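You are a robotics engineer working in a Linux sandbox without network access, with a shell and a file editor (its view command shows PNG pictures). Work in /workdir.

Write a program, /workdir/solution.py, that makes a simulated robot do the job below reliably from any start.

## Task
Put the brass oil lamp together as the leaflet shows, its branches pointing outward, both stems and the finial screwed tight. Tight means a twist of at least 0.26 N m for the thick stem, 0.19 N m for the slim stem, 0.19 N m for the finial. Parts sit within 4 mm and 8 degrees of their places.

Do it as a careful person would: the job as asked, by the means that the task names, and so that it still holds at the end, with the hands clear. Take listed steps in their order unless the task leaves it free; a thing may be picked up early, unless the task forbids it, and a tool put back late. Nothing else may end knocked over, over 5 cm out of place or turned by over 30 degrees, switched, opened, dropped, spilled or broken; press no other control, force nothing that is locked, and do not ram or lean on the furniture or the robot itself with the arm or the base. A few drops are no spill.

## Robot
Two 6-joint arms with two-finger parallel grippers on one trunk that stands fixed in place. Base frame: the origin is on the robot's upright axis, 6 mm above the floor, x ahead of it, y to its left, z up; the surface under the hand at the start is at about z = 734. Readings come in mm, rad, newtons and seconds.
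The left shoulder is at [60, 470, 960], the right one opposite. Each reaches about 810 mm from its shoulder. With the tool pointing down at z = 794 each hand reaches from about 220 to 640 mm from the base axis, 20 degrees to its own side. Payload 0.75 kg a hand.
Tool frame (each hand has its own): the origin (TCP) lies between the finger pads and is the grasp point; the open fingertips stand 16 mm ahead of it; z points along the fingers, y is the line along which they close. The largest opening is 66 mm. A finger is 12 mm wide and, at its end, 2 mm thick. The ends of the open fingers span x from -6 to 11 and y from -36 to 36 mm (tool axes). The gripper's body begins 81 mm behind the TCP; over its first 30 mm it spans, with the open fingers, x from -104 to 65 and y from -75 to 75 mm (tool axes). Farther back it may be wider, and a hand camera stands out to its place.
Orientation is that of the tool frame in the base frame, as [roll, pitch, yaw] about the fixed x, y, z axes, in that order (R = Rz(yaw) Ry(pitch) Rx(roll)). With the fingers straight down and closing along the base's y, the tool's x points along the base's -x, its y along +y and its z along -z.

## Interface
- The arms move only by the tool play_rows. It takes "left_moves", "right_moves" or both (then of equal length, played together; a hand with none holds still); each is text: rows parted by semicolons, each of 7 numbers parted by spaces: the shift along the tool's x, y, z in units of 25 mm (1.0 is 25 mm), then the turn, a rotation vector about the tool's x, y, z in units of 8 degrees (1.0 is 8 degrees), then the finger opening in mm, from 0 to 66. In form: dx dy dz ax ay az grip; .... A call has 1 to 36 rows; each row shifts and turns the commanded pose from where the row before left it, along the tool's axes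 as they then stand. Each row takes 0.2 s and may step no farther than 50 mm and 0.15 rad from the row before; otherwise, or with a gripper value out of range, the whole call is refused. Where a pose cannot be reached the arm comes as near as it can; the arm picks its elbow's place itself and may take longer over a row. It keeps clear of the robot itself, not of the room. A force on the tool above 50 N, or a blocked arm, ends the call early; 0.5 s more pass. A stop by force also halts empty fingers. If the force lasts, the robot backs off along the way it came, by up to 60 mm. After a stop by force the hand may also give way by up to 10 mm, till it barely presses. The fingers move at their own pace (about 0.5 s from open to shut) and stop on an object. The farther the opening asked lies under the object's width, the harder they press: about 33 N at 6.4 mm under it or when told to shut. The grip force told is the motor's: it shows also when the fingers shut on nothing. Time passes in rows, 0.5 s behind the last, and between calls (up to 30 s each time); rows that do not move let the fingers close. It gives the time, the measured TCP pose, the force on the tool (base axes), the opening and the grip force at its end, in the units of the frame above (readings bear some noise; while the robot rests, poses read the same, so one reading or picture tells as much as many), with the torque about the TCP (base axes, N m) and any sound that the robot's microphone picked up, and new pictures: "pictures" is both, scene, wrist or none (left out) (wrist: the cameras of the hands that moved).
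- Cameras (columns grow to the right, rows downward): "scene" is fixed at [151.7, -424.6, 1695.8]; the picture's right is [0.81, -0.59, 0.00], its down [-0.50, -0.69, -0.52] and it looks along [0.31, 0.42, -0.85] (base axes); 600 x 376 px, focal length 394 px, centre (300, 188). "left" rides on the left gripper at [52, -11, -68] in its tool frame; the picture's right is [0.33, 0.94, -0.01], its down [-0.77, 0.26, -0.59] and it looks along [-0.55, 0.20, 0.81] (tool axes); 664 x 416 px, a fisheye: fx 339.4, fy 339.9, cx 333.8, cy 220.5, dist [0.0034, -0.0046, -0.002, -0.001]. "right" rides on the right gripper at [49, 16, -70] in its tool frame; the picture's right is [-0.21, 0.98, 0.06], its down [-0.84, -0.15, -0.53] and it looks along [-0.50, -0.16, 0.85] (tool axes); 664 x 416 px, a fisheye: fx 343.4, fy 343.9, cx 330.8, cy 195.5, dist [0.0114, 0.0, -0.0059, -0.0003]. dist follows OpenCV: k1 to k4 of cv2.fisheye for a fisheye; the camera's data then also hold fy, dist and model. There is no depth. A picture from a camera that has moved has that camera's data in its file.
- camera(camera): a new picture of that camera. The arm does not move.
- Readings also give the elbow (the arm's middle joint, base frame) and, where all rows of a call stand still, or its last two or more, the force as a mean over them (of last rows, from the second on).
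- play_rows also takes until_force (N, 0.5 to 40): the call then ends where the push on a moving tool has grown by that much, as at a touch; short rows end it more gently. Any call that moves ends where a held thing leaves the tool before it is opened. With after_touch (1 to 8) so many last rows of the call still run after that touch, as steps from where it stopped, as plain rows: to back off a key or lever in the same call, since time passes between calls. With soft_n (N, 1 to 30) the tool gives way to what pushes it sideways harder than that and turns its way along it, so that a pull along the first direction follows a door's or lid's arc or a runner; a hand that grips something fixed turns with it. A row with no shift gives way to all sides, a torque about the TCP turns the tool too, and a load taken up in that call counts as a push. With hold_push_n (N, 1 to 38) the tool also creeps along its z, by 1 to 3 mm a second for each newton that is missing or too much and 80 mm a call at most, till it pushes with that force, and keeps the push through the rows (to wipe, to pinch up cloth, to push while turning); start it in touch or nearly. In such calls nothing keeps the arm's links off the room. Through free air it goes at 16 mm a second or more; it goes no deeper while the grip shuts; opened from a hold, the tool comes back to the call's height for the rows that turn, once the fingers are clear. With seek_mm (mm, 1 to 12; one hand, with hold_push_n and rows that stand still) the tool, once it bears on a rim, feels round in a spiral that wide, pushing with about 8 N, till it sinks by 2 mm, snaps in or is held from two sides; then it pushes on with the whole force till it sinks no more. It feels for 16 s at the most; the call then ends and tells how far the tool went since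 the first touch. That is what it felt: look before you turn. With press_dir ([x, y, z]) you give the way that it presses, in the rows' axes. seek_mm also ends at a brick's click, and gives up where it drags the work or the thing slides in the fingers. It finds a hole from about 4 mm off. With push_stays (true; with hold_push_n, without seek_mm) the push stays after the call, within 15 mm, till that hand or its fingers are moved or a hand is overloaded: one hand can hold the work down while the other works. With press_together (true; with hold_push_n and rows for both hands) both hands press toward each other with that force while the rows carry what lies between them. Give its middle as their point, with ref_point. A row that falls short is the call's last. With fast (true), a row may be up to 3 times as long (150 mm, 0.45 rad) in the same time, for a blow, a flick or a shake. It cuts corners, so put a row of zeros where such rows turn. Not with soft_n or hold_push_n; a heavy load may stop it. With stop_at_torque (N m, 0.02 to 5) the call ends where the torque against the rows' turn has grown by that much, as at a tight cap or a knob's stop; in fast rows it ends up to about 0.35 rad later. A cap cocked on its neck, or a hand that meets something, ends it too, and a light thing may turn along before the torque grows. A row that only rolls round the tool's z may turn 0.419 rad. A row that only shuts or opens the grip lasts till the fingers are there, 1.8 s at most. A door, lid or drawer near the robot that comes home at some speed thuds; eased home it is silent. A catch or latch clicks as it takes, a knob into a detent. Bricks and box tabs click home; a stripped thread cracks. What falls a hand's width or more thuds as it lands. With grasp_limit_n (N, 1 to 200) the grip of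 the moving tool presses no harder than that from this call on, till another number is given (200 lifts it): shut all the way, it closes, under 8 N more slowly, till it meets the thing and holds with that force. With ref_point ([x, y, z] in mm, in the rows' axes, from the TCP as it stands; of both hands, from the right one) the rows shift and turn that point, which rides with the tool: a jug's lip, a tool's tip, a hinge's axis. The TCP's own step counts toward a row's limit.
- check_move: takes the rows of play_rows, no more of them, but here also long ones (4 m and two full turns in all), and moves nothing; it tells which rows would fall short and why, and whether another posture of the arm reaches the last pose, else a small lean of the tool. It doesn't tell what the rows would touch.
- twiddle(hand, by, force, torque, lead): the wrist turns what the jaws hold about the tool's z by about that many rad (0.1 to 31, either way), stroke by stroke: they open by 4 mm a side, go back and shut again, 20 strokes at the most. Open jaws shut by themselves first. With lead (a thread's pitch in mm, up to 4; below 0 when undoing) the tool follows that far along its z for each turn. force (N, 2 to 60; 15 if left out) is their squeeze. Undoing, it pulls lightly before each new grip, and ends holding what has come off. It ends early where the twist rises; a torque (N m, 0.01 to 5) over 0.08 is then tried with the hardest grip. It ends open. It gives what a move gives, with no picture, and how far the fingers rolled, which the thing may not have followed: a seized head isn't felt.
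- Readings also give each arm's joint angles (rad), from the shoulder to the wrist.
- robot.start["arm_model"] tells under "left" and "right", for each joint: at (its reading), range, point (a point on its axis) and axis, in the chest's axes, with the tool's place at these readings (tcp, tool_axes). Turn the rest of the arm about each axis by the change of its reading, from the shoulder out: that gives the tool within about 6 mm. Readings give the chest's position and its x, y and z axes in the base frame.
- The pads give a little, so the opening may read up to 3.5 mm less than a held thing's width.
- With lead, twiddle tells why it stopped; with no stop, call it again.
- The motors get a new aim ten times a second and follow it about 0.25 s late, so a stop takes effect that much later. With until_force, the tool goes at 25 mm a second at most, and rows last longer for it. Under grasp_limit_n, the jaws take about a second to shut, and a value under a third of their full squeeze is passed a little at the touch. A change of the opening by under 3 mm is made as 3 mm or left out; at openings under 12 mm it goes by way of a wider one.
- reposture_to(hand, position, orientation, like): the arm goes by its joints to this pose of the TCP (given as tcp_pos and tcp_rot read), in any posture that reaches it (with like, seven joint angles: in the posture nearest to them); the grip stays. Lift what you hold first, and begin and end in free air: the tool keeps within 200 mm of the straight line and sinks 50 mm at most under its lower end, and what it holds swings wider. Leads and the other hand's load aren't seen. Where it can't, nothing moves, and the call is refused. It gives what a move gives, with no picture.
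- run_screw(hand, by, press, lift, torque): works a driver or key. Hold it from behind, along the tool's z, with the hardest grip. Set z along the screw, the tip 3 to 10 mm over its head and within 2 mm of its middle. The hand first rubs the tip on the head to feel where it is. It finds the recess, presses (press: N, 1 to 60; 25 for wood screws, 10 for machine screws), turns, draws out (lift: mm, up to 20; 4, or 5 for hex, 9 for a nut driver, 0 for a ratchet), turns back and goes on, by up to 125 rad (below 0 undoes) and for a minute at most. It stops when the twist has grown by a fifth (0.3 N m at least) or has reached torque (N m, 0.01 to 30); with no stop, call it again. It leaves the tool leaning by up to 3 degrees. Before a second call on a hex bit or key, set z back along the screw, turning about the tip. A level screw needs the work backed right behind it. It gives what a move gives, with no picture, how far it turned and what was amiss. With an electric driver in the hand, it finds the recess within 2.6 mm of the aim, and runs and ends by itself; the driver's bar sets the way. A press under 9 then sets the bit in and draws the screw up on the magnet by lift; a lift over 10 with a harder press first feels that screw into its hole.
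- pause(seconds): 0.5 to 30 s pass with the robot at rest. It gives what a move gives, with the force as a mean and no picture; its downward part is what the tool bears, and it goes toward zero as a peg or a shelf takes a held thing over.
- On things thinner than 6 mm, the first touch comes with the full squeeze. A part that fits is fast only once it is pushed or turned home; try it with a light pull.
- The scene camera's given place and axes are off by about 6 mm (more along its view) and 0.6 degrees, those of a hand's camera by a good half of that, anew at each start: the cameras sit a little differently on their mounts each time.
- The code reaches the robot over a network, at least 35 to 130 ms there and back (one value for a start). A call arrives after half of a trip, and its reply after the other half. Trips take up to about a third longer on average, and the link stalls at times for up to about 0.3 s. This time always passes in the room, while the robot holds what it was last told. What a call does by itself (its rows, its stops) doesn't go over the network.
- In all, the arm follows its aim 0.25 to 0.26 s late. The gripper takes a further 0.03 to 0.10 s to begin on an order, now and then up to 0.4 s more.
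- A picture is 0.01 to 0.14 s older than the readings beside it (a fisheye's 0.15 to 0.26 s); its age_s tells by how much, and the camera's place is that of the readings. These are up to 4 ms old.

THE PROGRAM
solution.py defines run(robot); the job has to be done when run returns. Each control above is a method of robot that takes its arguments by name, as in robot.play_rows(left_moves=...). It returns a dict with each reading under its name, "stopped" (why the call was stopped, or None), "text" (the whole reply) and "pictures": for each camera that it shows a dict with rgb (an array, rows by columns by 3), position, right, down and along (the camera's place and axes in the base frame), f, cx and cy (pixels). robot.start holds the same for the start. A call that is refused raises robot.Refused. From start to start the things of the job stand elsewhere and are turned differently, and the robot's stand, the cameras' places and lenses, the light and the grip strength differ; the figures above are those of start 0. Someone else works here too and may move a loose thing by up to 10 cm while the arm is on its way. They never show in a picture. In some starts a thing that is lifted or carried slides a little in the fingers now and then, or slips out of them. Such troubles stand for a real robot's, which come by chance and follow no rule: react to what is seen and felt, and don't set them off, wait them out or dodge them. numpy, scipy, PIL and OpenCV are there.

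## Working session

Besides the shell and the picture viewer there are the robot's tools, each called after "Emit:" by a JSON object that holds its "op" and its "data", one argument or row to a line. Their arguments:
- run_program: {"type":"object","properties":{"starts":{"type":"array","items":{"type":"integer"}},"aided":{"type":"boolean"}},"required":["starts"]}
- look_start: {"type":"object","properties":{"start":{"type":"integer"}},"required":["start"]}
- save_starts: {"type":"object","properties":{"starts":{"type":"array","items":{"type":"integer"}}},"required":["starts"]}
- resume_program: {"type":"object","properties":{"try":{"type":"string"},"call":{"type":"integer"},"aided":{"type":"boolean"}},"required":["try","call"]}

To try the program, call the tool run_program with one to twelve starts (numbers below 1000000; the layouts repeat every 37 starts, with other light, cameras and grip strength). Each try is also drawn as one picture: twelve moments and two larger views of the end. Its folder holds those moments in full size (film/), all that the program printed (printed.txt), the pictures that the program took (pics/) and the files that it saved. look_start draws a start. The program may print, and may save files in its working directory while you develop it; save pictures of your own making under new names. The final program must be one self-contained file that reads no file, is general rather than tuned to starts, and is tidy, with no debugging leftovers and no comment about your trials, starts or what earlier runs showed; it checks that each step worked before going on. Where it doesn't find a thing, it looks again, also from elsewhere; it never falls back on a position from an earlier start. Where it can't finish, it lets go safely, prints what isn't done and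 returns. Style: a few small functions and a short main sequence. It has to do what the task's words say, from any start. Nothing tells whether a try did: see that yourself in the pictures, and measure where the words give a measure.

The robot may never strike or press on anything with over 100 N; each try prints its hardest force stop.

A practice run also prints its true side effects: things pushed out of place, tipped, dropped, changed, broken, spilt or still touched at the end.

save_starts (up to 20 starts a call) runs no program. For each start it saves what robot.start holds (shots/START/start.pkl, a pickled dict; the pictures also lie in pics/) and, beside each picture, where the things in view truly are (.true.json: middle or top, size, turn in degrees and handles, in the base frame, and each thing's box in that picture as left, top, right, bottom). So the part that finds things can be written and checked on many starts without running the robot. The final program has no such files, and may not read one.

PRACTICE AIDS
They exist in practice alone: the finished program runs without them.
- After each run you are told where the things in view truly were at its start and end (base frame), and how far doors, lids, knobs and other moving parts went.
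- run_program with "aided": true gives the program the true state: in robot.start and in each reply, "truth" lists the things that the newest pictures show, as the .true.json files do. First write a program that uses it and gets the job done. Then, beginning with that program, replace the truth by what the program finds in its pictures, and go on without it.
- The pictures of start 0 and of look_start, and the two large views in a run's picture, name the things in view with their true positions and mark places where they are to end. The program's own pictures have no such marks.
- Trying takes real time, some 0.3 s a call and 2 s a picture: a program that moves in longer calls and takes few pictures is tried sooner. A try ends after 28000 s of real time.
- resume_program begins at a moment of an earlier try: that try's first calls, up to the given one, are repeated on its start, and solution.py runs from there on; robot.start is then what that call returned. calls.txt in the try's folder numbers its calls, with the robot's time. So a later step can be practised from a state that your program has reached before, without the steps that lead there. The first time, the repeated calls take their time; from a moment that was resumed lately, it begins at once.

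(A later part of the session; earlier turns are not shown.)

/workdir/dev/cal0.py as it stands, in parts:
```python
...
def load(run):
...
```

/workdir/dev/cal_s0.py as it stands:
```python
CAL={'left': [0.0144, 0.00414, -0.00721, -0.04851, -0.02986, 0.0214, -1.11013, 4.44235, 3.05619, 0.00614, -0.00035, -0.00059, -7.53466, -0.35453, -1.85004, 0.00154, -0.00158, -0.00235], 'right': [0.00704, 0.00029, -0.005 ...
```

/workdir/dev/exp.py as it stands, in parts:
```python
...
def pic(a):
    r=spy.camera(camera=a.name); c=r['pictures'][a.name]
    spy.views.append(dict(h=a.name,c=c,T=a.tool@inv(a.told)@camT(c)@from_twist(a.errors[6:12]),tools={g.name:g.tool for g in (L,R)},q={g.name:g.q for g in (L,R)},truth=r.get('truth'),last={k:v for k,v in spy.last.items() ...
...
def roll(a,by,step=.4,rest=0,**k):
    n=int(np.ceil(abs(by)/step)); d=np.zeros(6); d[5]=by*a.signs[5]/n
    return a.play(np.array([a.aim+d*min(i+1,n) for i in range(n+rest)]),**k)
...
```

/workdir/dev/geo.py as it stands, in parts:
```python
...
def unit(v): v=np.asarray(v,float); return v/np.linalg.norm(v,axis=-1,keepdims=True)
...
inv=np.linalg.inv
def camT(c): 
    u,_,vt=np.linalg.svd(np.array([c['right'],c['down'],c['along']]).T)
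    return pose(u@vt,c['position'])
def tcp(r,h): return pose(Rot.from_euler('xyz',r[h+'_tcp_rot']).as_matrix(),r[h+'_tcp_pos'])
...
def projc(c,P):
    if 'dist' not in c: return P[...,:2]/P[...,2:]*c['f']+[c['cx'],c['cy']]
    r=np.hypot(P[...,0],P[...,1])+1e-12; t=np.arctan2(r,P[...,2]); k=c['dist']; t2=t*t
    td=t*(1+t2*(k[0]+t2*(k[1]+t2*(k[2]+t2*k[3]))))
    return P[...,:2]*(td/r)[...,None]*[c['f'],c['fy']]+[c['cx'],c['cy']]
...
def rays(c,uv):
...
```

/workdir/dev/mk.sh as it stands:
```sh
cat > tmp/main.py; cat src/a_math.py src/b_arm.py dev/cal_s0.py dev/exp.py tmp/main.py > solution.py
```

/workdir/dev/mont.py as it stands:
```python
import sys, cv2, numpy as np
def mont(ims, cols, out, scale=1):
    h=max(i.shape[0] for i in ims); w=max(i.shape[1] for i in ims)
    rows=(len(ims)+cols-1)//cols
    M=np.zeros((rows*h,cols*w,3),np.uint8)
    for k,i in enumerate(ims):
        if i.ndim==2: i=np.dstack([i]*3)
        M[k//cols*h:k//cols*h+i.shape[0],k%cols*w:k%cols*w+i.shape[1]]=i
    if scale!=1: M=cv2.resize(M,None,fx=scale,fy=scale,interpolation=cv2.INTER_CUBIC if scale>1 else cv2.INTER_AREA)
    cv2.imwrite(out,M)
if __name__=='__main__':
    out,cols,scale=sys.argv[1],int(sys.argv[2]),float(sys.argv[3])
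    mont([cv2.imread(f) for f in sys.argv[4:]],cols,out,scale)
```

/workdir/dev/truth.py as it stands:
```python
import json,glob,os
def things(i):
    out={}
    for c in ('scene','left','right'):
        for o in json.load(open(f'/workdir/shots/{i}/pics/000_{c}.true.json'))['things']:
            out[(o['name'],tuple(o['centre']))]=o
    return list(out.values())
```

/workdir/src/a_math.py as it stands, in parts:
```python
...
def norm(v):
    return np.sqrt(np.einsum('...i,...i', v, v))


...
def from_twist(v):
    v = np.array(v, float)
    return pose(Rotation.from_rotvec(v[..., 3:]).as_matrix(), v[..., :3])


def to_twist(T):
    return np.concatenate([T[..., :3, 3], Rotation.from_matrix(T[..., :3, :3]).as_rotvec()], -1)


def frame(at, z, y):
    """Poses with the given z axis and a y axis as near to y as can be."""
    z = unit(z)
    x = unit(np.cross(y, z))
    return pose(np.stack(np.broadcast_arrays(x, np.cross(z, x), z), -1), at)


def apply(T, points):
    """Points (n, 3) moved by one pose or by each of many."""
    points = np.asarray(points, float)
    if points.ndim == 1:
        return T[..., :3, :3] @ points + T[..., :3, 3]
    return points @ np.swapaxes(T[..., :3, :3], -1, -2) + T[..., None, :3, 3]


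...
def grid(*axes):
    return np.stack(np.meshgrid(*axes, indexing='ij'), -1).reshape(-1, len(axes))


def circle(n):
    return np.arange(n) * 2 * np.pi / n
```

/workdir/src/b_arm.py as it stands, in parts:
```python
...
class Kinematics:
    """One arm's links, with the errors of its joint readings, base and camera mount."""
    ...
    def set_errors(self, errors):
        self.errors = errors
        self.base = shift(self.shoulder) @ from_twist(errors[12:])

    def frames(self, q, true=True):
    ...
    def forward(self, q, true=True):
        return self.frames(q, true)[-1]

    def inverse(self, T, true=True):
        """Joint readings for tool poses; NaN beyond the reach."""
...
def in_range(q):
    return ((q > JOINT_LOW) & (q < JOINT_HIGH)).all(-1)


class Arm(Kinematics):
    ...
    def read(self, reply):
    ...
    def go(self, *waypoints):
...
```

View /workdir/tmp/m.png

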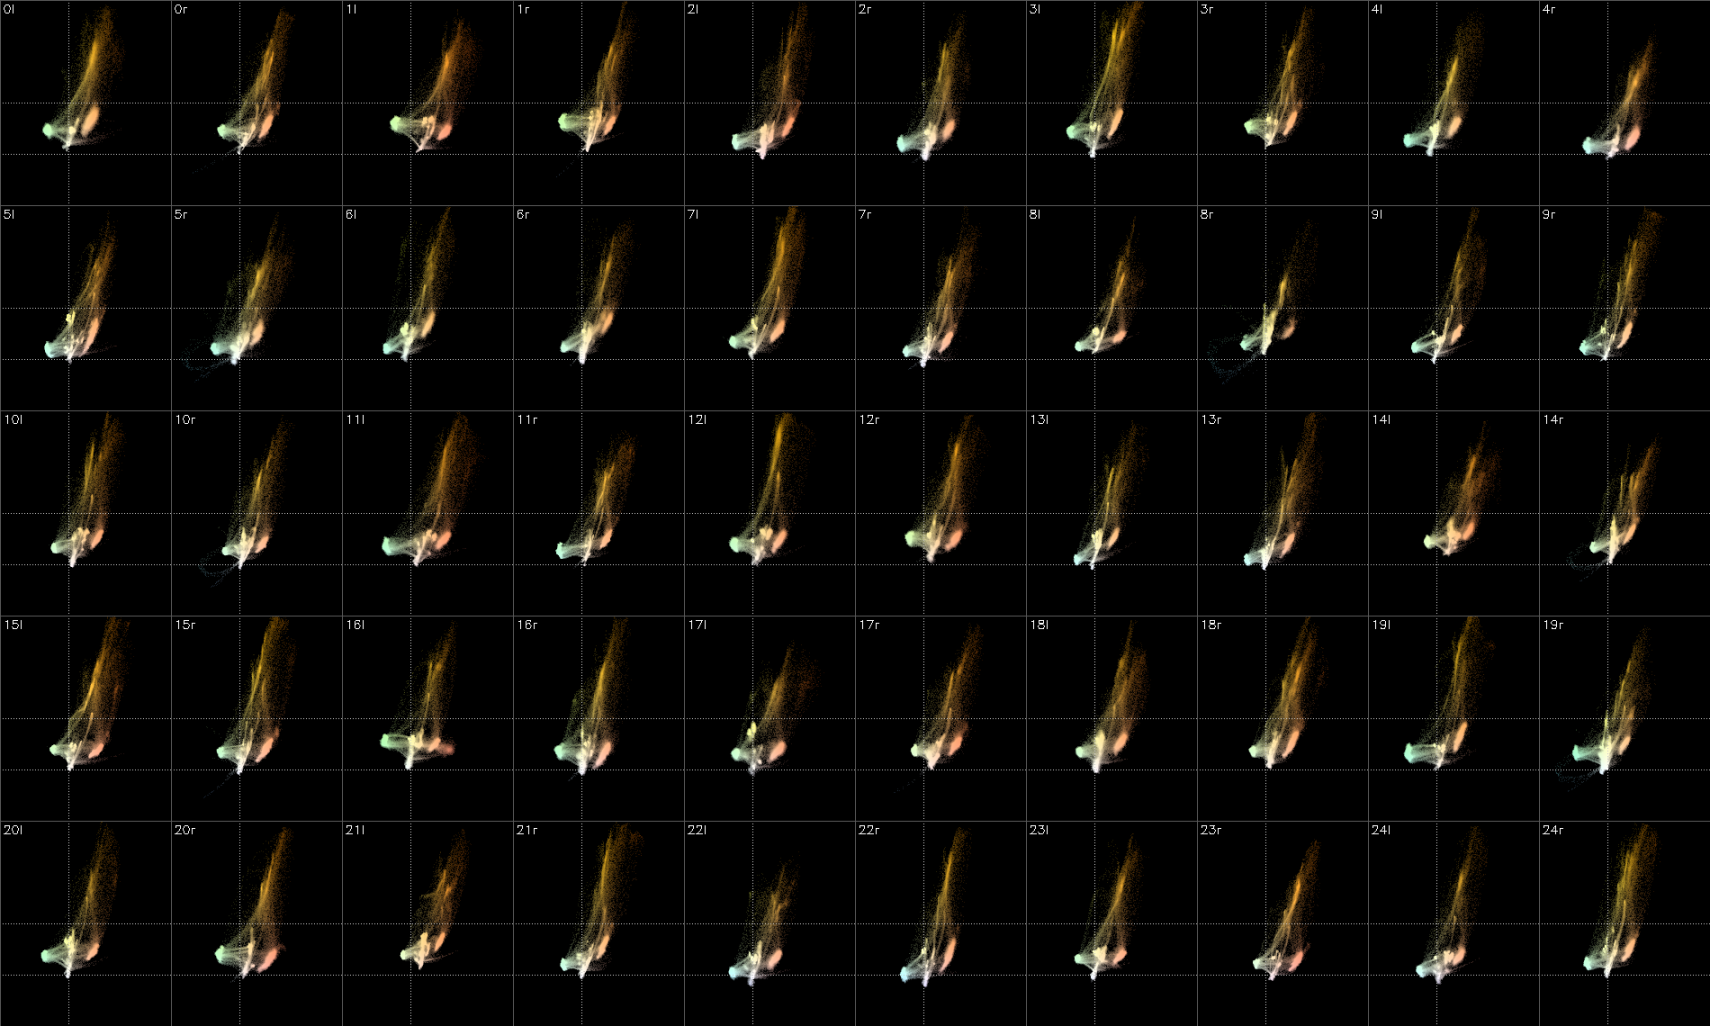

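```bash
cd /workdir && cat > src/c_shapes.py <<'E'
# ---------------------------------------------------------------- the parts' shapes

CELL = 0.25


def sample(image, columns, rows):
    """Bilinear values of an image at pixel places of any array shape."""
    shape, count = np.shape(columns), np.size(columns)
    maps = np.zeros((2, (count // 512 + 1) * 512), np.float32)
    maps[0, :count], maps[1, :count] = np.ravel(columns), np.ravel(rows)
    values = cv2.remap(image, *maps.reshape(2, -1, 512), cv2.INTER_LINEAR, borderMode=cv2.BORDER_REPLICATE)
    return values.reshape(-1, *image.shape[2:])[:count].reshape(shape + image.shape[2:])


def outline_distance(corners):
    """The signed distance to a plane polygon, as a function of two coordinates."""
    corners = np.array(corners, float)
    low, high = corners.min(0) - 12, corners.max(0) + 12
    u, v = np.meshgrid(*(np.arange(a, b + CELL, CELL) for a, b in zip(low, high)))
    table, inside = np.full(u.shape, np.inf), np.zeros(u.shape, bool)
    for (a, b), (c, d) in zip(corners, np.roll(corners, 1, 0) - corners):
        t = np.clip(((u - a) * c + (v - b) * d) / (c * c + d * d + 1e-9), 0, 1)
        table = np.minimum(table, np.hypot(u - a - t * c, v - b - t * d))
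        inside ^= ((v > b + 1e-4) != (v > b + d + 1e-4)) & ((u - a) < (v - b) * c / (d + 1e-12))
    table = np.where(inside, -table, table).astype(np.float32)

    def distance(u, v):
        cu, cv = np.clip(u, float(low[0]), float(high[0])), np.clip(v, float(low[1]), float(high[1]))
        beyond = np.sqrt((u - cu) ** 2 + (v - cv) ** 2)
        return sample(table, (cu - float(low[0])) / CELL, (cv - float(low[1])) / CELL) + 0.9 * beyond
    return distance


def lathe(*profile):
    """A solid turned about z, from its (height, radius) profile."""
    flat = outline_distance([(r, z) for z, r in profile] + [(-r, z) for z, r in profile[::-1]])
    return lambda x, y, z: flat(np.sqrt(x * x + y * y), z)


def slab(outline, across, half):
    """The signed distance to a plate with the given distance to its outline."""
    face = np.abs(across) - half
    outside = np.sqrt(np.maximum(outline, 0) ** 2 + np.maximum(face, 0) ** 2)
    return outside + np.minimum(np.maximum(outline, face), 0)


SOCKET_RADIUS, PIN_REACH = 20.5, 72.0
BRANCH_LINE = np.array([(3, 5.5), (9.5, 13.5), (18.5, 16.5), (28, 12.5), (35, 3), (41.5, -6),
                        (51, -11.2), (60.5, -10), (68.5, -3), (71.7, 7)])
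BRANCH_NORMALS = unit(np.gradient(BRANCH_LINE, axis=0))[:, ::-1] * [-1, 1]


def branch_solid():
    arm = outline_distance(np.vstack([BRANCH_LINE + 4.25 * BRANCH_NORMALS, (BRANCH_LINE - 4.25 * BRANCH_NORMALS)[::-1]]))
    tenon = outline_distance([(4, 1), (4, -20), (2.7, -22), (-2.7, -22), (-4, -20), (-4, 1)])
    pin = lathe((7, 7.7), (10.5, 7.7), (10.5, 2.7), (17.5, 2.7), (19, 1.5))
    return lambda x, y, z: np.minimum.reduce([
        slab(arm(x, z), y, 3.5), slab(tenon(x, z), y, 4), pin(x - PIN_REACH, y, z),
        slab(slab(np.abs(x) - 6.5, y, 6.5), z - 4.5, 4.5)])


def hub_solid():
    middle = lathe((0, 13), (23, 13))

    def solid(x, y, z):
        along, across = np.maximum(np.abs(x), np.abs(y)), np.minimum(np.abs(x), np.abs(y))
        return np.minimum(middle(x, y, z), slab(slab(along - 28.2, across, 7.6), z - 11.5, 11.5))
    return solid


def spouted_solid():
    bowl = lathe((0, 22), (15, 37), (15, 13), (18, 13))

    def solid(x, y, z):
        stretch = 1 + 0.17 * np.maximum(np.cos(5 * np.arctan2(y, x)), 0) ** 3
        return bowl(x / stretch, y / stretch, z)
    return solid


class Shape:
    """A part's solid at its nominal size, with its turns about z that leave it the same."""

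    def __init__(self, solid, symmetry):
        self.solid, self.symmetry = solid, symmetry
        points = grid(np.arange(-68, 84, 2.0), np.arange(-68, 69, 2.0), np.arange(-23, 100, 2.0))
        depth = self.distance(points)
        self.body = points[depth < 0]
        self.skin = points[np.abs(depth) < 1]
        self.skin = self.skin - self.distance(self.skin)[:, None] * self.gradient(self.skin)
        self.skin = self.skin[np.random.default_rng(0).permutation(len(self.skin))]
        self.middle = (self.skin.min(0) + self.skin.max(0)) / 2
        self.middle[:2] *= symmetry == 1
        self.radius = norm(self.skin - self.middle).max()

    def distance(self, points):
        return self.solid(*np.moveaxis(points.astype(np.float32), -1, 0))

    def gradient(self, points):
        around = self.distance(points[..., None, :] + 0.4 * np.vstack([np.eye(3), -np.eye(3)]))
        return unit(around[..., :3] - around[..., 3:])

    def graze(self, eyes, rays):
        """How near each ray comes to the solid (below 0: how deep), and where."""
        at = np.sum((self.middle - eyes) * rays, -1)
        for steps in np.arange(-self.radius, self.radius + 3, 3), np.arange(-2, 2.1, 0.4):
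            points = eyes[..., None, :] + (at[:, None] + steps)[..., None] * rays[:, None]
            gaps = self.distance(points)
            at = at + steps[gaps.argmin(1)]
        return gaps.min(1), eyes + at[:, None] * rays


ROUND = 24
SHAPES = {
    'foot': Shape(lathe((0, 65), (5, 65), (6, 61), (10, 60), (27, 20), (32, 15), (33, 20), (35, 20), (35, 3.7),
                        (59, 3.7), (61, 2)), ROUND),
    'drip dish': Shape(lathe((0, 42), (12, 55.5), (14, 55.5), (14, 13), (18, 13)), ROUND),
    'thick stem': Shape(lathe((0, 13.5), (4, 13.5), (14.5, 10), (21, 17.7), (38, 17.7), (47, 7.5), (51, 7.5), (55, 15),
                              (58, 15), (58, 3.6), (85, 3.8), (87, 2)), ROUND),
    'hub': Shape(hub_solid(), 4),
    'slim stem': Shape(lathe((0, 12.5), (3, 12.5), (12, 9), (23, 7.3), (26, 9), (29, 7), (38, 7), (42, 12.7), (58, 12.7),
                             (62, 6.5), (66, 6.5), (70.5, 12.5), (73, 12.5), (73, 3.6), (95, 3.8), (97, 2)), ROUND),
    'branch': Shape(branch_solid(), 1),
    'cup': Shape(lathe((0, 10), (2, 10), (7, 6), (10, 6), (19, 21), (30, 21)), ROUND),
    'spouted dish': Shape(spouted_solid(), 5),
    'finial': Shape(lathe((0, 12.7), (18, 12.7), (21, 6), (28.5, 9), (36, 4.5), (40, 5.5), (43, 3), (54, 1.2)), ROUND),
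}

# The hand as balls (x, y, z, radius) in the tool frame; a finger's y counts from its pad.
FINGER = np.array([(x, inner + r, z, r) for z, inner, r, xs in (
    (15, 0, 1, (-2, 2.5, 7)), (12, 0, 1.8, (-3, 2.5, 8)), (8, 0, 2.7, (-3, 2.5, 8)), (3, 0, 3.8, (-3.5, 2.5, 8.5)),
    (-4, 0, 5.3, (-4.5, 2.5, 9)), (-12, 0.5, 7, (-5.5, 9.5)), (-22, 1, 9, (-7, 11)), (-34, 2, 11, (-10, 13)),
    (-46, 2, 13, (-13, 15)), (-63, 5, 13, (-9, 9))) for x in xs])
PALM = np.array([(0, y, -88, 21) for y in range(-60, 61, 20)] + [
    (-12, 0, -112, 30), (-84, 0, -116, 30), (-52, 0, -122, 20), (0, 0, -155, 42), (0, 0, -200, 42)])


def finger_balls(width):
    one = FINGER + [0, width / 2, 0, 0]
    return np.vstack([one, one * [1, -1, 1, 1]])


def move_balls(T, balls):
    centres = apply(T, balls[:, :3])
    return np.concatenate([centres, np.broadcast_to(balls[:, 3:], centres.shape[:-1] + (1,))], -1)
E
cat > dev/lib.py <<'E'
import glob,pickle,sys,time,json
sys.path.insert(0,'/workdir/dev')
for _f in sorted(glob.glob('/workdir/src/*.py')): exec(compile(open(_f).read(),_f,'exec'))
from mont import mont
from truth import things
np.set_printoptions(precision=2, suppress=True, linewidth=170)
def start(i): return pickle.load(open(f'/workdir/shots/{i}/start.pkl','rb'))
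E
cat > dev/pick_survey.py <<'E'
import sys; sys.path.insert(0,'dev')
import geo
from lib import *
rng=np.random.default_rng(1); K=Kinematics('right')
Ms=[]
for i in range(25):
    s=start(i)
    for h in('left','right'):
        M=inv(geo.tcp(s,h))@geo.camT(s['pictures'][h]); Ms.append(np.r_[M[:3,3],M[:3,2],M[:3,0],s['pictures'][h]['cy']])
Ms=np.array(Ms)
for k in (0,1): print(Ms[k::2].min(0),Ms[k::2].max(0))
print(np.array([np.r_[start(i)['left_tcp_pos'],start(i)['right_tcp_pos']] for i in range(25)]).min(0),np.array([np.r_[start(i)['left_tcp_pos'],start(i)['right_tcp_pos']] for i in range(25)]).max(0))
E
time python3 dev/pick_survey.py
```

```text
[ 45.51 -20.18 -74.77  -0.65   0.1    0.75   0.17   0.93  -0.08 195.5 ] [ 56.33  -7.19 -68.73  -0.51   0.22   0.85   0.36   0.98   0.08 220.5 ]
[ 45.35   5.66 -76.08  -0.64  -0.22   0.76  -0.34   0.94  -0.1  195.5 ] [ 58.7   19.42 -69.93  -0.5   -0.09   0.85  -0.15   0.99   0.07 220.5 ]
[ 266.4   34.   953.8  262.  -704.3  945. ] [ 404.4  268.9 1081.9  457.9  -71.4 1074.3]
real	0m0.841s
user	0m0.870s
sys	0m0.142s
```

```bash
cd /workdir && cat > dev/pick_survey.py <<'E'
import sys; sys.path.insert(0,'dev')
import geo
from lib import *
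rng=np.random.default_rng(1); K=Kinematics('right'); s=start(0); c=dict(s['pictures']['right']); c['f']=c['fy']=330
M=frame([52,13,-72],[-.57,-.16,.8],[-.79,-.2,-.58])
q=np.round(rng.uniform([-.6,-.5,.6,-.9,.6,-2.8],[1.1,.9,2.3,.9,1.9,2.8],(20000,6)),1); T=K.forward(q); B=move_balls(T,np.vstack([finger_balls(66),PALM,[[57,15,-80,16]]]))
C=T@M; d=C[:,:3,:3]@unit([0,-.25,1]); hit=C[:,:3,3]+d*((740-C[:,2,3])/d[:,2])[:,None]
F=K.frames(q); fa=apply(F[2],np.array([[0,0,z] for z in (120,160,200,240)])); dum=apply(T,[-84,0,-116])
ok=((B[...,2]-B[...,3]).min(1)>890)&((B[...,0]+B[...,3]).max(1)<660)&((B[...,0]-B[...,3]).min(1)>200)&((B[...,1]+B[...,3]).max(1)<100)&(C[:,2,3]<1090)&(d[:,2]<-.72)&(norm(fa-dum[:,None]).min(1)>80)&(abs(hit[:,0]-490)<260)&(abs(hit[:,1]+270)<330)
q,C=q[ok][:2500],C[ok][:2500]; print(len(q))
mask=np.ones((416,664),np.uint8)
for b in finger_balls(66):
    p=apply(inv(M),b[:3]); u=geo.projc(c,p); cv2.circle(mask,tuple(map(int,u)),int(8+1.2*330*b[3]/norm(p)),0,-1)
def vis(C,P):
    p=apply(inv(C),P); u=geo.projc(c,p); return (u[:,0]>15)&(u[:,0]<650)&(u[:,1]>5)&(u[:,1]<410)&(sample(mask,u[:,0],u[:,1])>0),p
def edges(cy):
    P=[];D=[]
    for y0 in (cy,cy+630):
        for t in np.linspace(-1,1,20):
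            for sg in(-1,1): P+=[[485+150*t,y0+135*sg,740],[485+150*sg,y0+135*t,740]]; D+=[X,Y]
    for y in np.arange(-700,500,25): P.append([270,y,740]); D.append(Y)
    return np.array(P),np.array(D)
def jac(q,tool=False):
    def f(e):
        K.set_errors(e[:18]); T=K.forward(q); T=T if tool else T@M@from_twist(e[6:12]); T[...,:3,3]+=e[18]*(T[...,:3,3]-[485,-300,740])*(not tool); return T
    A=inv(f(np.zeros(19))); return np.stack([to_twist(A@f(e))/1e-5 for e in np.eye(19)*1e-5],-1)
J=jac(q); H=[]
for cy in(-180,-320,-460):
    P,D=edges(cy); h=[]
    for i in range(len(q)):
        v,p=vis(C[i],P); v&=norm(p)<600; p=p[v]; n=unit(np.cross(p,D[v]@C[i][:3,:3])); A=np.c_[n,np.cross(p,n)]*(330/norm(p))[:,None]/.6
        S=inv(A.T@A+1e-6*np.eye(6))+np.diag([.3]*3+[1e-6]*3); h.append(J[i].T@inv(S)@J[i])
    H.append(h)
H=np.array(H); H0=np.diag(1/np.array([.04]*6+[3,3,6]+[.006]*3+[50]*3+[.003]*2+[.1,.05])**2)
K.set_errors(np.zeros(18)); W=np.concatenate([frame(rng.uniform([330,-150,790],[450,50,980],(150,3)),-Z+rng.normal(0,.2,(150,3)),rng.normal(0,1,(150,3))),frame(rng.uniform([300,-550,760],[680,-100,780],(100,3)),-Z+rng.normal(0,.4,(100,3)),rng.normal(0,1,(100,3)))])
qw=K.inverse(W); qw=qw[in_range(qw)]; Jw=jac(qw,True)[:,:3].reshape(-1,19); Q=Jw.T@Jw/len(qw)
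cells=grid(np.arange(270,740,40),np.arange(-620,30,40),[760.]); Vv=np.array([vis(x,cells)[0] for x in C]); dirs=C[:,None,:3,3]-cells; dist=norm(dirs); dirs=unit(dirs)
info=(Vv*(dist<480)*np.minimum(1,(330/dist)**2))[...,None,None]*(np.eye(3)-dirs[...,None]*dirs[...,None,:])
def cost(sel):
    Hs=H0+H[:,sel].sum(1)[:,None]+H; a=np.sqrt(np.einsum('ij,abji->ab',Q,inv(Hs))).mean(0)
    Is=.05*np.eye(3)+info[sel].sum(0)+info; b=np.sqrt(np.einsum('abii->ab',inv(Is))); return a,np.sqrt((b**2).mean(1))
sel=[]
for k in range(12): a,b=cost(sel); sel.append((a+b).argmin())
for r in range(2):
    for k in range(12): sel.pop(0); a,b=cost(sel); j=(a+b).argmin(); sel.append(j)
    print(a[j],b[j])
print((Vv&(dist<480))[sel].sum(0).reshape(12,-1))
sel.sort(key=lambda i:q[i,5])
for i in sel: print(q[i],C[i,:3,3].round())
pickle.dump(q[sel],open('tmp/survey.pkl','wb'))
E
time python3 dev/pick_survey.py
```

```text
981
0.6678076134777361 1.282040877020644
0.6678076134777361 1.282040877020644
[[ 2  3  3  3  4  7  4  4  4  5  5  5  6  7  6  4  3]
 [ 3  3  4  4  6  7  6  6  4  4  4  4  7  7  7  6  3]
 [ 3  3  4  6  6  6  6  6  6  5  3  5  5  5  6  4  4]
 [ 3  3  5  6  6  6  5  6  6  4  6  6  6  5  6  4  4]
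 [ 3  5  5  5  5  3  4  5  5  5  6  6  6  6  6  6  5]
 [ 3  5  5  5  5  4  5  6  4  5  4  7  7  6  6  6  5]
 [ 5  5  5  5  5  5  6  4  3  7  6  8  7  5  5  5  4]
 [ 4  5  5  5  5  6  6  4  7  8  7  6  7  5  5  5  5]
 [ 3  5  5  5  5  7  7  6  8 10  9  7  6  7  5  5  4]
 [ 4  5  5  5  5  8  8  7  8  9 10  6  5  6  6  5  2]
 [ 4  3  4  4  4  6  7  7  6  6  7  5  5  5  4  4  2]
 [ 3  3  4  4  4  4  5  4  4  5  5  5  5  4  4  4  3]]
[ 0.6  0.8  0.9 -0.9  1.6 -2.7] [ 611. -241. 1030.]
[ 0.6  0.8  0.9 -0.9  1.6 -2.7] [ 611. -241. 1030.]
[ 0.8  0.6  1.  -0.4  1.1 -2.5] [ 536.  -90. 1088.]
[ 0.3  0.7  1.   0.2  1.6 -2. ] [ 569. -340.  977.]
[-0.4  0.2  1.9  0.5  1.5 -0.3] [ 341. -523. 1013.]
[ 0.8 -0.   2.1 -0.1  0.7 -0.1] [ 280. -250.  970.]
[ 0.4 -0.1  2.2  0.1  1.1  0. ] [ 261. -356.  990.]
[0.1 0.7 1.1 0.9 1.8 0.3] [ 495. -319. 1052.]
[0.8 0.7 0.9 0.4 1.4 1.3] [ 377.   -2. 1047.]
[ 1.   0.8  0.7 -0.3  1.5  1.8] [ 376.   38. 1016.]
[-0.5  0.3  1.7  0.8  0.9  2. ] [ 543. -636. 1037.]
[-0.4  0.7  1.   0.5  1.5  2.3] [ 625. -615. 1012.]
real	0m4.681s
user	0m4.154s
sys	0m0.256s
```

```bash
cd /workdir && python3 - <<'E'
s=open('dev/pick_survey.py').read()
s=s.replace('range(12)','range(14)').replace("return a,np.sqrt((b**2).mean(1))","return a+(np.abs(q[:,None]-q[sel]).sum(-1).min(1,initial=9)<1.6),np.sqrt((b**2).mean(1))").replace('(20000,6)','(50000,6)')
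s+='''
Q=np.vstack([[0,0,1.7,0,1.4,0],q[sel]]); n=len(Q); D=np.zeros((n,n)); Lo=D.copy()
for i in range(n):
  for j in range(n):
    B=move_balls(K.forward(np.linspace(Q[i],Q[j],30)),np.vstack([finger_balls(66),PALM])); Lo[i,j]=(B[...,2]-B[...,3]).min(); D[i,j]=np.abs(Q[i]-Q[j])@[1.5,1,1,.7,.7,1]+10*(Lo[i,j]<870)+10*((B[...,0]+B[...,3]).max()>700)
p=list(range(n)); f=lambda p:sum(D[a,b] for a,b in zip(p,p[1:]+p[:1]))
for it in range(20000):
    i,j=sorted(rng.integers(1,n+1,2)); r=p[:i]+p[i:j][::-1]+p[j:]
    if f(r)<f(p)+rng.exponential(1-it/20000): p=r
print(f(p),[int(Lo[a,b]) for a,b in zip(p,p[1:]+p[:1])]); print((Q[p[1:]]+0).tolist()); pickle.dump(Q[p[1:]],open('tmp/survey.pkl','wb'))
'''
open('dev/pick_survey.py','w').write(s)
E
python3 dev/pick_survey.py | grep -v '^ *\[ *[-0-9. ]*\] \['
python3 - <<'E'
import pickle
Q=pickle.load(open('tmp/survey.pkl','rb'))
open('tmp/m_survey.py','w').write(f'''
SURVEY={(Q+0).tolist()}
CAL={{h:[0]*18 for h in CAL}}
def main():
    P=np.array([0,0,1.7,0,1.4,0])
    for a in (L,R): a.go(P)
    for a in (L,R):
        for q in SURVEY: a.go(np.array(q)); pic(a)
        a.go(P)
''')
E
sh dev/mk.sh < tmp/m_survey.py
```

```text
2500
0.5806762870406291 1.173245327583471
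0.5806762870406291 1.173245327583471
[[ 4  4  4  3  3  5  4  4  5  6  6  4  5  5  5  4  3]
 [ 5  5  4  5  7  6  7  5  5  6  6  6  7  6  6  6  6]
 [ 6  6  5  7  7  7  9  8  8  7  5  5  6  6  5  5  6]
 [ 6  7  7  7  7  8 10 11 10  8  7  6  5  5  5  5  6]
 [ 5  8  7  7  7  7  8  9  7  6  7  6  7  6  6  6  6]
 [ 5  7  7  7  7  7  8  9  8  6  6  7  7  7  6  6  6]
 [ 5  5  6  7  7  7  7  7  9  5  7  6  7  6  6  7  5]
 [ 3  5  6  7  6  7  6  6  9  8  7  5  7  6  6  5  5]
 [ 3  5  4  6  5  6  6  7 10  9  8  7  7  6  5  5  4]
 [ 3  5  5  6  6  7  7  9 10  9  9  7  6  6  5  5  4]
 [ 3  5  5  4  4  5  5  7  7  7  6  6  6  6  5  5  4]
 [ 2  4  4  4  3  4  6  4  4  6  5  3  4  4  5  5  4]]
38.379999999999995 [895, 895, 933, 892, 881, 918, 920, 918, 883, 892, 928, 897, 896, 892, 917]
[[0.4, -0.1, 2.2, 0.1, 1.1, 0.0], [0.6, -0.3, 2.3, -0.3, 0.9, 0.8], [0.9, 0.8, 0.7, 0.2, 1.7, 1.0], [1.0, 0.9, 0.7, -0.5, 1.2, 2.7], [-0.4, 0.6, 1.2, 0.7, 1.3, 2.4], [-0.1, 0.8, 0.9, 0.7, 1.8, 1.7], [0.1, 0.7, 1.1, 0.9, 1.8, 0.3], [-0.5, 0.6, 1.1, 0.2, 1.7, -2.7], [0.3, 0.8, 1.0, -0.7, 1.8, -1.9], [0.6, 0.8, 0.9, -0.9, 1.6, -2.7], [0.8, 0.6, 1.0, -0.4, 1.1, -2.5], [0.5, 0.5, 1.4, 0.0, 0.7, -2.2], [0.4, 0.0, 2.1, 0.3, 0.9, -1.5], [-0.1, -0.1, 2.2, -0.5, 0.6, -1.5]]
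```

Emit:
{"op": "run_program", "data": {
  "starts": [0,1,4,5,9,12],
  "aided": true
}}

```text
start 0: the program ran to its end; ended at 113 s after 60 calls; force stops 0; side effects: none; picture: runs/020_start0/film.png
truly, at the start (base frame, mm): lamp foot middle [482.0, 23.0, 766.0], turned -68.0 degrees; drip dish middle [561.0, 451.0, 757.0], turned 36.0 degrees; lamp hub middle [417.0, 498.0, 759.0], turned -95.0 degrees; spouted oil dish middle [569.0, 333.0, 757.0], turned -70.0 degrees; lamp branch middle [359.0, -287.0, 752.0], turned 5.0 degrees; oil cup middle [357.0, -231.0, 763.0], turned -176.0 degrees; lamp branch middle [484.0, -286.0, 753.0], turned -79.0 degrees; oil cup middle [448.0, -210.0, 763.0], turned 23.0 degrees; lamp branch middle [498.0, -422.0, 741.0], turned 178.0 degrees; oil cup middle [522.0, -144.0, 763.0], turned 25.0 degrees; lamp branch middle [584.0, -301.0, 753.0], turned 83.0 degrees; oil cup middle [587.0, -180.0, 763.0], turned -43.0 degrees; thick stem middle [298.0, 405.0, 765.0], turned 165.0 degrees; slim stem middle [439.0, 349.0, 760.0], turned 37.0 degrees; finial middle [397.0, 276.0, 758.0], turned -60.0 degrees; stem board middle [439.0, 381.0, 746.0], turned -92.0 degrees
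truly, at the end (base frame, mm): lamp foot middle [482.0, 23.0, 766.0], turned -68.0 degrees; drip dish middle [561.0, 451.0, 757.0], turned 36.0 degrees; lamp hub middle [417.0, 498.0, 759.0], turned -95.0 degrees; spouted oil dish middle [569.0, 333.0, 757.0], turned -70.0 degrees; lamp branch middle [359.0, -287.0, 752.0], turned 5.0 degrees; oil cup middle [357.0, -231.0, 763.0], turned -176.0 degrees; lamp branch middle [484.0, -286.0, 753.0], turned -79.0 degrees; oil cup middle [448.0, -210.0, 763.0], turned 23.0 degrees; lamp branch middle [498.0, -422.0, 741.0], turned 178.0 degrees; oil cup middle [522.0, -144.0, 763.0], turned 25.0 degrees; lamp branch middle [584.0, -301.0, 753.0], turned 83.0 degrees; oil cup middle [587.0, -180.0, 763.0], turned -43.0 degrees; thick stem middle [298.0, 405.0, 765.0], turned 165.0 degrees; slim stem middle [439.0, 349.0, 760.0], turned 37.0 degrees; finial middle [397.0, 276.0, 758.0], turned -60.0 degrees; stem board middle [439.0, 381.0, 746.0], turned -92.0 degrees

start 1: the program ran to its end; ended at 116 s after 60 calls; force stops 0; side effects: none; picture: runs/020_start1/film.png
truly, at the start (base frame, mm): lamp foot middle [564.0, -11.0, 777.0], turned 11.0 degrees; drip dish middle [515.0, 240.0, 767.0], turned 100.0 degrees; lamp hub middle [646.0, 365.0, 770.0], turned -82.0 degrees; spouted oil dish middle [347.0, 302.0, 767.0], turned -3.0 degrees; lamp branch middle [619.0, -368.0, 763.0], turned 162.0 degrees; oil cup middle [393.0, -267.0, 774.0], turned 2.0 degrees; lamp branch middle [444.0, -465.0, 776.0], turned 9.0 degrees; oil cup middle [517.0, -249.0, 774.0], turned -108.0 degrees; lamp branch middle [462.0, -411.0, 764.0], turned 164.0 degrees; oil cup middle [531.0, -361.0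, 774.0], turned 128.0 degrees; lamp branch middle [381.0, -341.0, 764.0], turned -27.0 degrees; oil cup middle [628.0, -438.0, 774.0], turned 77.0 degrees; thick stem middle [445.0, 341.0, 776.0], turned 14.0 degrees; slim stem middle [386.0, 375.0, 771.0], turned 8.0 degrees; finial middle [334.0, 207.0, 769.0], turned -61.0 degrees; stem board middle [501.0, 277.0, 756.0], turned -97.0 degrees
truly, at the end (base frame, mm): lamp foot middle [564.0, -11.0, 777.0], turned 11.0 degrees; drip dish middle [515.0, 240.0, 767.0], turned 100.0 degrees; lamp hub middle [646.0, 365.0, 770.0], turned -82.0 degrees; spouted oil dish middle [347.0, 302.0, 767.0], turned -3.0 degrees; lamp branch middle [619.0, -368.0, 763.0], turned 162.0 degrees; oil cup middle [393.0, -267.0, 774.0], turned 2.0 degrees; lamp branch middle [444.0, -465.0, 776.0], turned 9.0 degrees; oil cup middle [517.0, -249.0, 774.0], turned -108.0 degrees; lamp branch middle [462.0, -411.0, 764.0], turned 164.0 degrees; oil cup middle [531.0, -361.0, 774.0], turned 128.0 degrees; lamp branch middle [381.0, -341.0, 764.0], turned -27.0 degrees; oil cup middle [628.0, -438.0, 774.0], turned 77.0 degrees; thick stem middle [445.0, 341.0, 776.0], turned 14.0 degrees; slim stem middle [386.0, 375.0, 771.0], turned 8.0 degrees; finial middle [334.0, 207.0, 769.0], turned -61.0 degrees; branch board middle [493.0, -339.0, 766.0], turned -99.0 degrees

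start 4: the program ran to its end; ended at 112 s after 60 calls; force stops 0; side effects: none; picture: runs/020_start4/film.png
truly, at the start (base frame, mm): lamp foot middle [464.0, 30.0, 769.0], turned 153.0 degrees; drip dish middle [593.0, -185.0, 759.0], turned 114.0 degrees; lamp hub middle [475.0, -345.0, 761.0], turned -112.0 degrees; spouted oil dish middle [610.0, -319.0, 759.0], turned -149.0 degrees; lamp branch middle [696.0, 291.0, 756.0], turned -51.0 degrees; oil cup middle [430.0, 394.0, 765.0], turned 115.0 degrees; lamp branch middle [436.0, 297.0, 754.0], turned -141.0 degrees; oil cup middle [554.0, 327.0, 765.0], turned 158.0 degrees; lamp branch middle [480.0, 240.0, 756.0], turned 93.0 degrees; oil cup middle [529.0, -445.0, 754.0], turned 67.0 degrees; lamp branch middle [637.0, 352.0, 756.0], turned -83.0 degrees; oil cup middle [699.0, 368.0, 765.0], turned -79.0 degrees; thick stem middle [396.0, -255.0, 768.0], turned -20.0 degrees; slim stem middle [504.0, 430.0, 763.0], turned -24.0 degrees; finial middle [392.0, -374.0, 777.0], turned 67.0 degrees; stem board middle [483.0, -287.0, 748.0], turned -85.0 degrees
truly, at the end (base frame, mm): lamp foot middle [464.0, 30.0, 769.0], turned 153.0 degrees; drip dish middle [593.0, -185.0, 759.0], turned 114.0 degrees; lamp hub middle [475.0, -345.0, 761.0], turned -112.0 degrees; spouted oil dish middle [610.0, -319.0, 759.0], turned -149.0 degrees; lamp branch middle [696.0, 291.0, 756.0], turned -51.0 degrees; oil cup middle [430.0, 394.0, 765.0], turned 115.0 degrees; lamp branch middle [436.0, 297.0, 754.0], turned -141.0 degrees; oil cup middle [554.0, 327.0, 765.0], turned 158.0 degrees; lamp branch middle [480.0, 240.0, 756.0], turned 93.0 degrees; oil cup middle [529.0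, -445.0, 754.0], turned 67.0 degrees; lamp branch middle [637.0, 352.0, 756.0], turned -83.0 degrees; oil cup middle [699.0, 368.0, 765.0], turned -79.0 degrees; thick stem middle [396.0, -255.0, 768.0], turned -20.0 degrees; slim stem middle [504.0, 430.0, 763.0], turned -24.0 degrees; finial middle [392.0, -374.0, 777.0], turned 67.0 degrees; stem board middle [483.0, -287.0, 748.0], turned -85.0 degrees

start 5: the program ran to its end; ended at 113 s after 60 calls; force stops 0; side effects: none; picture: runs/020_start5/film.png
truly, at the start (base frame, mm): lamp foot middle [514.0, -37.0, 770.0], turned 32.0 degrees; drip dish middle [407.0, -420.0, 760.0], turned 43.0 degrees; lamp hub middle [630.0, -386.0, 763.0], turned -93.0 degrees; spouted oil dish middle [421.0, -269.0, 760.0], turned 168.0 degrees; lamp branch middle [669.0, -392.0, 765.0], turned -136.0 degrees; oil cup middle [566.0, 355.0, 767.0], turned 167.0 degrees; lamp branch middle [450.0, 375.0, 769.0], turned -135.0 degrees; oil cup middle [475.0, 312.0, 767.0], turned 21.0 degrees; lamp branch middle [412.0, 444.0, 755.0], turned 94.0 degrees; oil cup middle [371.0, 240.0, 767.0], turned 86.0 degrees; lamp branch middle [602.0, -411.0, 769.0], turned 110.0 degrees; oil cup middle [290.0, 329.0, 767.0], turned -99.0 degrees; thick stem middle [333.0, 275.0, 769.0], turned 87.0 degrees; slim stem middle [522.0, -351.0, 764.0], turned -81.0 degrees; finial middle [343.0, 141.0, 749.0], turned 106.0 degrees; branch board middle [433.0, 332.0, 759.0], turned 101.0 degrees
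truly, at the end (base frame, mm): lamp foot middle [514.0, -37.0, 770.0], turned 32.0 degrees; drip dish middle [407.0, -420.0, 760.0], turned 43.0 degrees; lamp hub middle [630.0, -386.0, 763.0], turned -93.0 degrees; spouted oil dish middle [421.0, -269.0, 760.0], turned 168.0 degrees; lamp branch middle [669.0, -392.0, 765.0], turned -136.0 degrees; oil cup middle [566.0, 355.0, 767.0], turned 167.0 degrees; lamp branch middle [450.0, 375.0, 769.0], turned -135.0 degrees; oil cup middle [475.0, 312.0, 767.0], turned 21.0 degrees; lamp branch middle [412.0, 444.0, 755.0], turned 94.0 degrees; oil cup middle [371.0, 240.0, 767.0], turned 86.0 degrees; lamp branch middle [602.0, -411.0, 769.0], turned 110.0 degrees; oil cup middle [290.0, 329.0, 767.0], turned -99.0 degrees; thick stem middle [333.0, 275.0, 769.0], turned 87.0 degrees; slim stem middle [522.0, -351.0, 764.0], turned -81.0 degrees; finial middle [343.0, 141.0, 749.0], turned 106.0 degrees; branch board middle [433.0, 332.0, 759.0], turned 101.0 degrees

start 9: the program ran to its end; ended at 115 s after 60 calls; force stops 0; side effects: none; picture: runs/020_start9/film.png
truly, at the start (base frame, mm): lamp foot middle [623.0, -134.0, 777.0], turned -43.0 degrees; drip dish middle [703.0, 240.0, 766.0], turned -97.0 degrees; lamp hub middle [500.0, 134.0, 770.0], turned -27.0 degrees; spouted oil dish middle [630.0, 77.0, 767.0], turned 28.0 degrees; lamp branch middle [467.0, -408.0, 764.0], turned -168.0 degrees; oil cup middle [385.0, -556.0, 773.0], turned 24.0 degrees; lamp branch middle [492.0, -495.0, 786.0], turned 96.0 degrees; oil cup middle [538.0, -481.0, 773.0], turned -78.0 degrees; lamp branch middle [525.0, -569.0, 772.0], turned 73.0 degrees; oil cup middle [385.0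, -458.0, 773.0], turned -68.0 degrees; lamp branch middle [655.0, -500.0, 764.0], turned 86.0 degrees; oil cup middle [619.0, -405.0, 773.0], turned 148.0 degrees; thick stem middle [496.0, 238.0, 776.0], turned -137.0 degrees; slim stem middle [414.0, 294.0, 771.0], turned 174.0 degrees; finial middle [539.0, 74.0, 769.0], turned 116.0 degrees; branch board middle [521.0, -428.0, 766.0], turned -84.0 degrees
truly, at the end (base frame, mm): lamp foot middle [623.0, -134.0, 777.0], turned -43.0 degrees; drip dish middle [703.0, 240.0, 766.0], turned -97.0 degrees; lamp hub middle [500.0, 134.0, 770.0], turned -27.0 degrees; spouted oil dish middle [630.0, 77.0, 767.0], turned 28.0 degrees; lamp branch middle [467.0, -408.0, 764.0], turned -168.0 degrees; oil cup middle [385.0, -556.0, 773.0], turned 24.0 degrees; lamp branch middle [492.0, -495.0, 786.0], turned 96.0 degrees; oil cup middle [538.0, -481.0, 773.0], turned -78.0 degrees; lamp branch middle [525.0, -569.0, 772.0], turned 73.0 degrees; oil cup middle [385.0, -458.0, 773.0], turned -68.0 degrees; lamp branch middle [655.0, -500.0, 764.0], turned 86.0 degrees; oil cup middle [619.0, -405.0, 773.0], turned 148.0 degrees; thick stem middle [496.0, 238.0, 776.0], turned -137.0 degrees; slim stem middle [414.0, 294.0, 771.0], turned 174.0 degrees; finial middle [539.0, 74.0, 769.0], turned 116.0 degrees; branch board middle [521.0, -428.0, 766.0], turned -84.0 degrees

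start 12: the program ran to its end; ended at 112 s after 60 calls; force stops 0; side effects: none; picture: runs/020_start12/film.png
truly, at the start (base frame, mm): lamp foot middle [375.0, 68.0, 762.0], turned 180.0 degrees; drip dish middle [632.0, 377.0, 750.0], turned 180.0 degrees; lamp hub middle [427.0, 380.0, 755.0], turned -59.0 degrees; spouted oil dish middle [565.0, 251.0, 753.0], turned 96.0 degrees; lamp branch middle [315.0, -306.0, 750.0], turned -167.0 degrees; oil cup middle [285.0, -435.0, 747.0], turned 96.0 degrees; lamp branch middle [287.0, -232.0, 747.0], turned -39.0 degrees; oil cup middle [475.0, -310.0, 758.0], turned 85.0 degrees; lamp branch middle [431.0, -451.0, 739.0], turned 151.0 degrees; oil cup middle [558.0, -453.0, 747.0], turned 78.0 degrees; lamp branch middle [412.0, -310.0, 750.0], turned 80.0 degrees; oil cup middle [556.0, -208.0, 758.0], turned -1.0 degrees; thick stem middle [533.0, 367.0, 761.0], turned 110.0 degrees; slim stem middle [532.0, 443.0, 756.0], turned -110.0 degrees; finial middle [272.0, 247.0, 743.0], turned 46.0 degrees; stem board middle [475.0, 342.0, 743.0], turned -92.0 degrees
truly, at the end (base frame, mm): lamp foot middle [375.0, 68.0, 762.0], turned 180.0 degrees; drip dish middle [632.0, 377.0, 750.0], turned 180.0 degrees; lamp hub middle [427.0, 380.0, 755.0], turned -59.0 degrees; spouted oil dish middle [565.0, 251.0, 753.0], turned 96.0 degrees; lamp branch middle [315.0, -306.0, 750.0], turned -167.0 degrees; oil cup middle [285.0, -435.0, 747.0], turned 96.0 degrees; lamp branch middle [287.0, -232.0, 747.0], turned -39.0 degrees; oil cup middle [475.0, -310.0, 758.0], turned 85.0 degrees; lamp branch middle [431.0, -451.0, 739.0], turned 151.0 degrees; oil cup middle [558.0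, -453.0, 747.0], turned 78.0 degrees; lamp branch middle [412.0, -310.0, 750.0], turned 80.0 degrees; oil cup middle [556.0, -208.0, 758.0], turned -1.0 degrees; thick stem middle [533.0, 367.0, 761.0], turned 110.0 degrees; slim stem middle [532.0, 443.0, 756.0], turned -110.0 degrees; finial middle [272.0, 247.0, 743.0], turned 46.0 degrees; stem board middle [475.0, 342.0, 743.0], turned -92.0 degrees
```

```bash
ls /workdir/runs; df -h /workdir | tail -1
```

```text
002_start1
004_start0
005_start0
006_start0
007_start0
008_start0
009_start0
010_start0
011_start0
012_start0
013_start0
014_start0
015_start0
016_start0
017_start0
018_start0
019_start0
020_start0
020_start1
020_start12
020_start4
020_start5
020_start9
/dev/vda        252G  2.2G   79G   3% /
```

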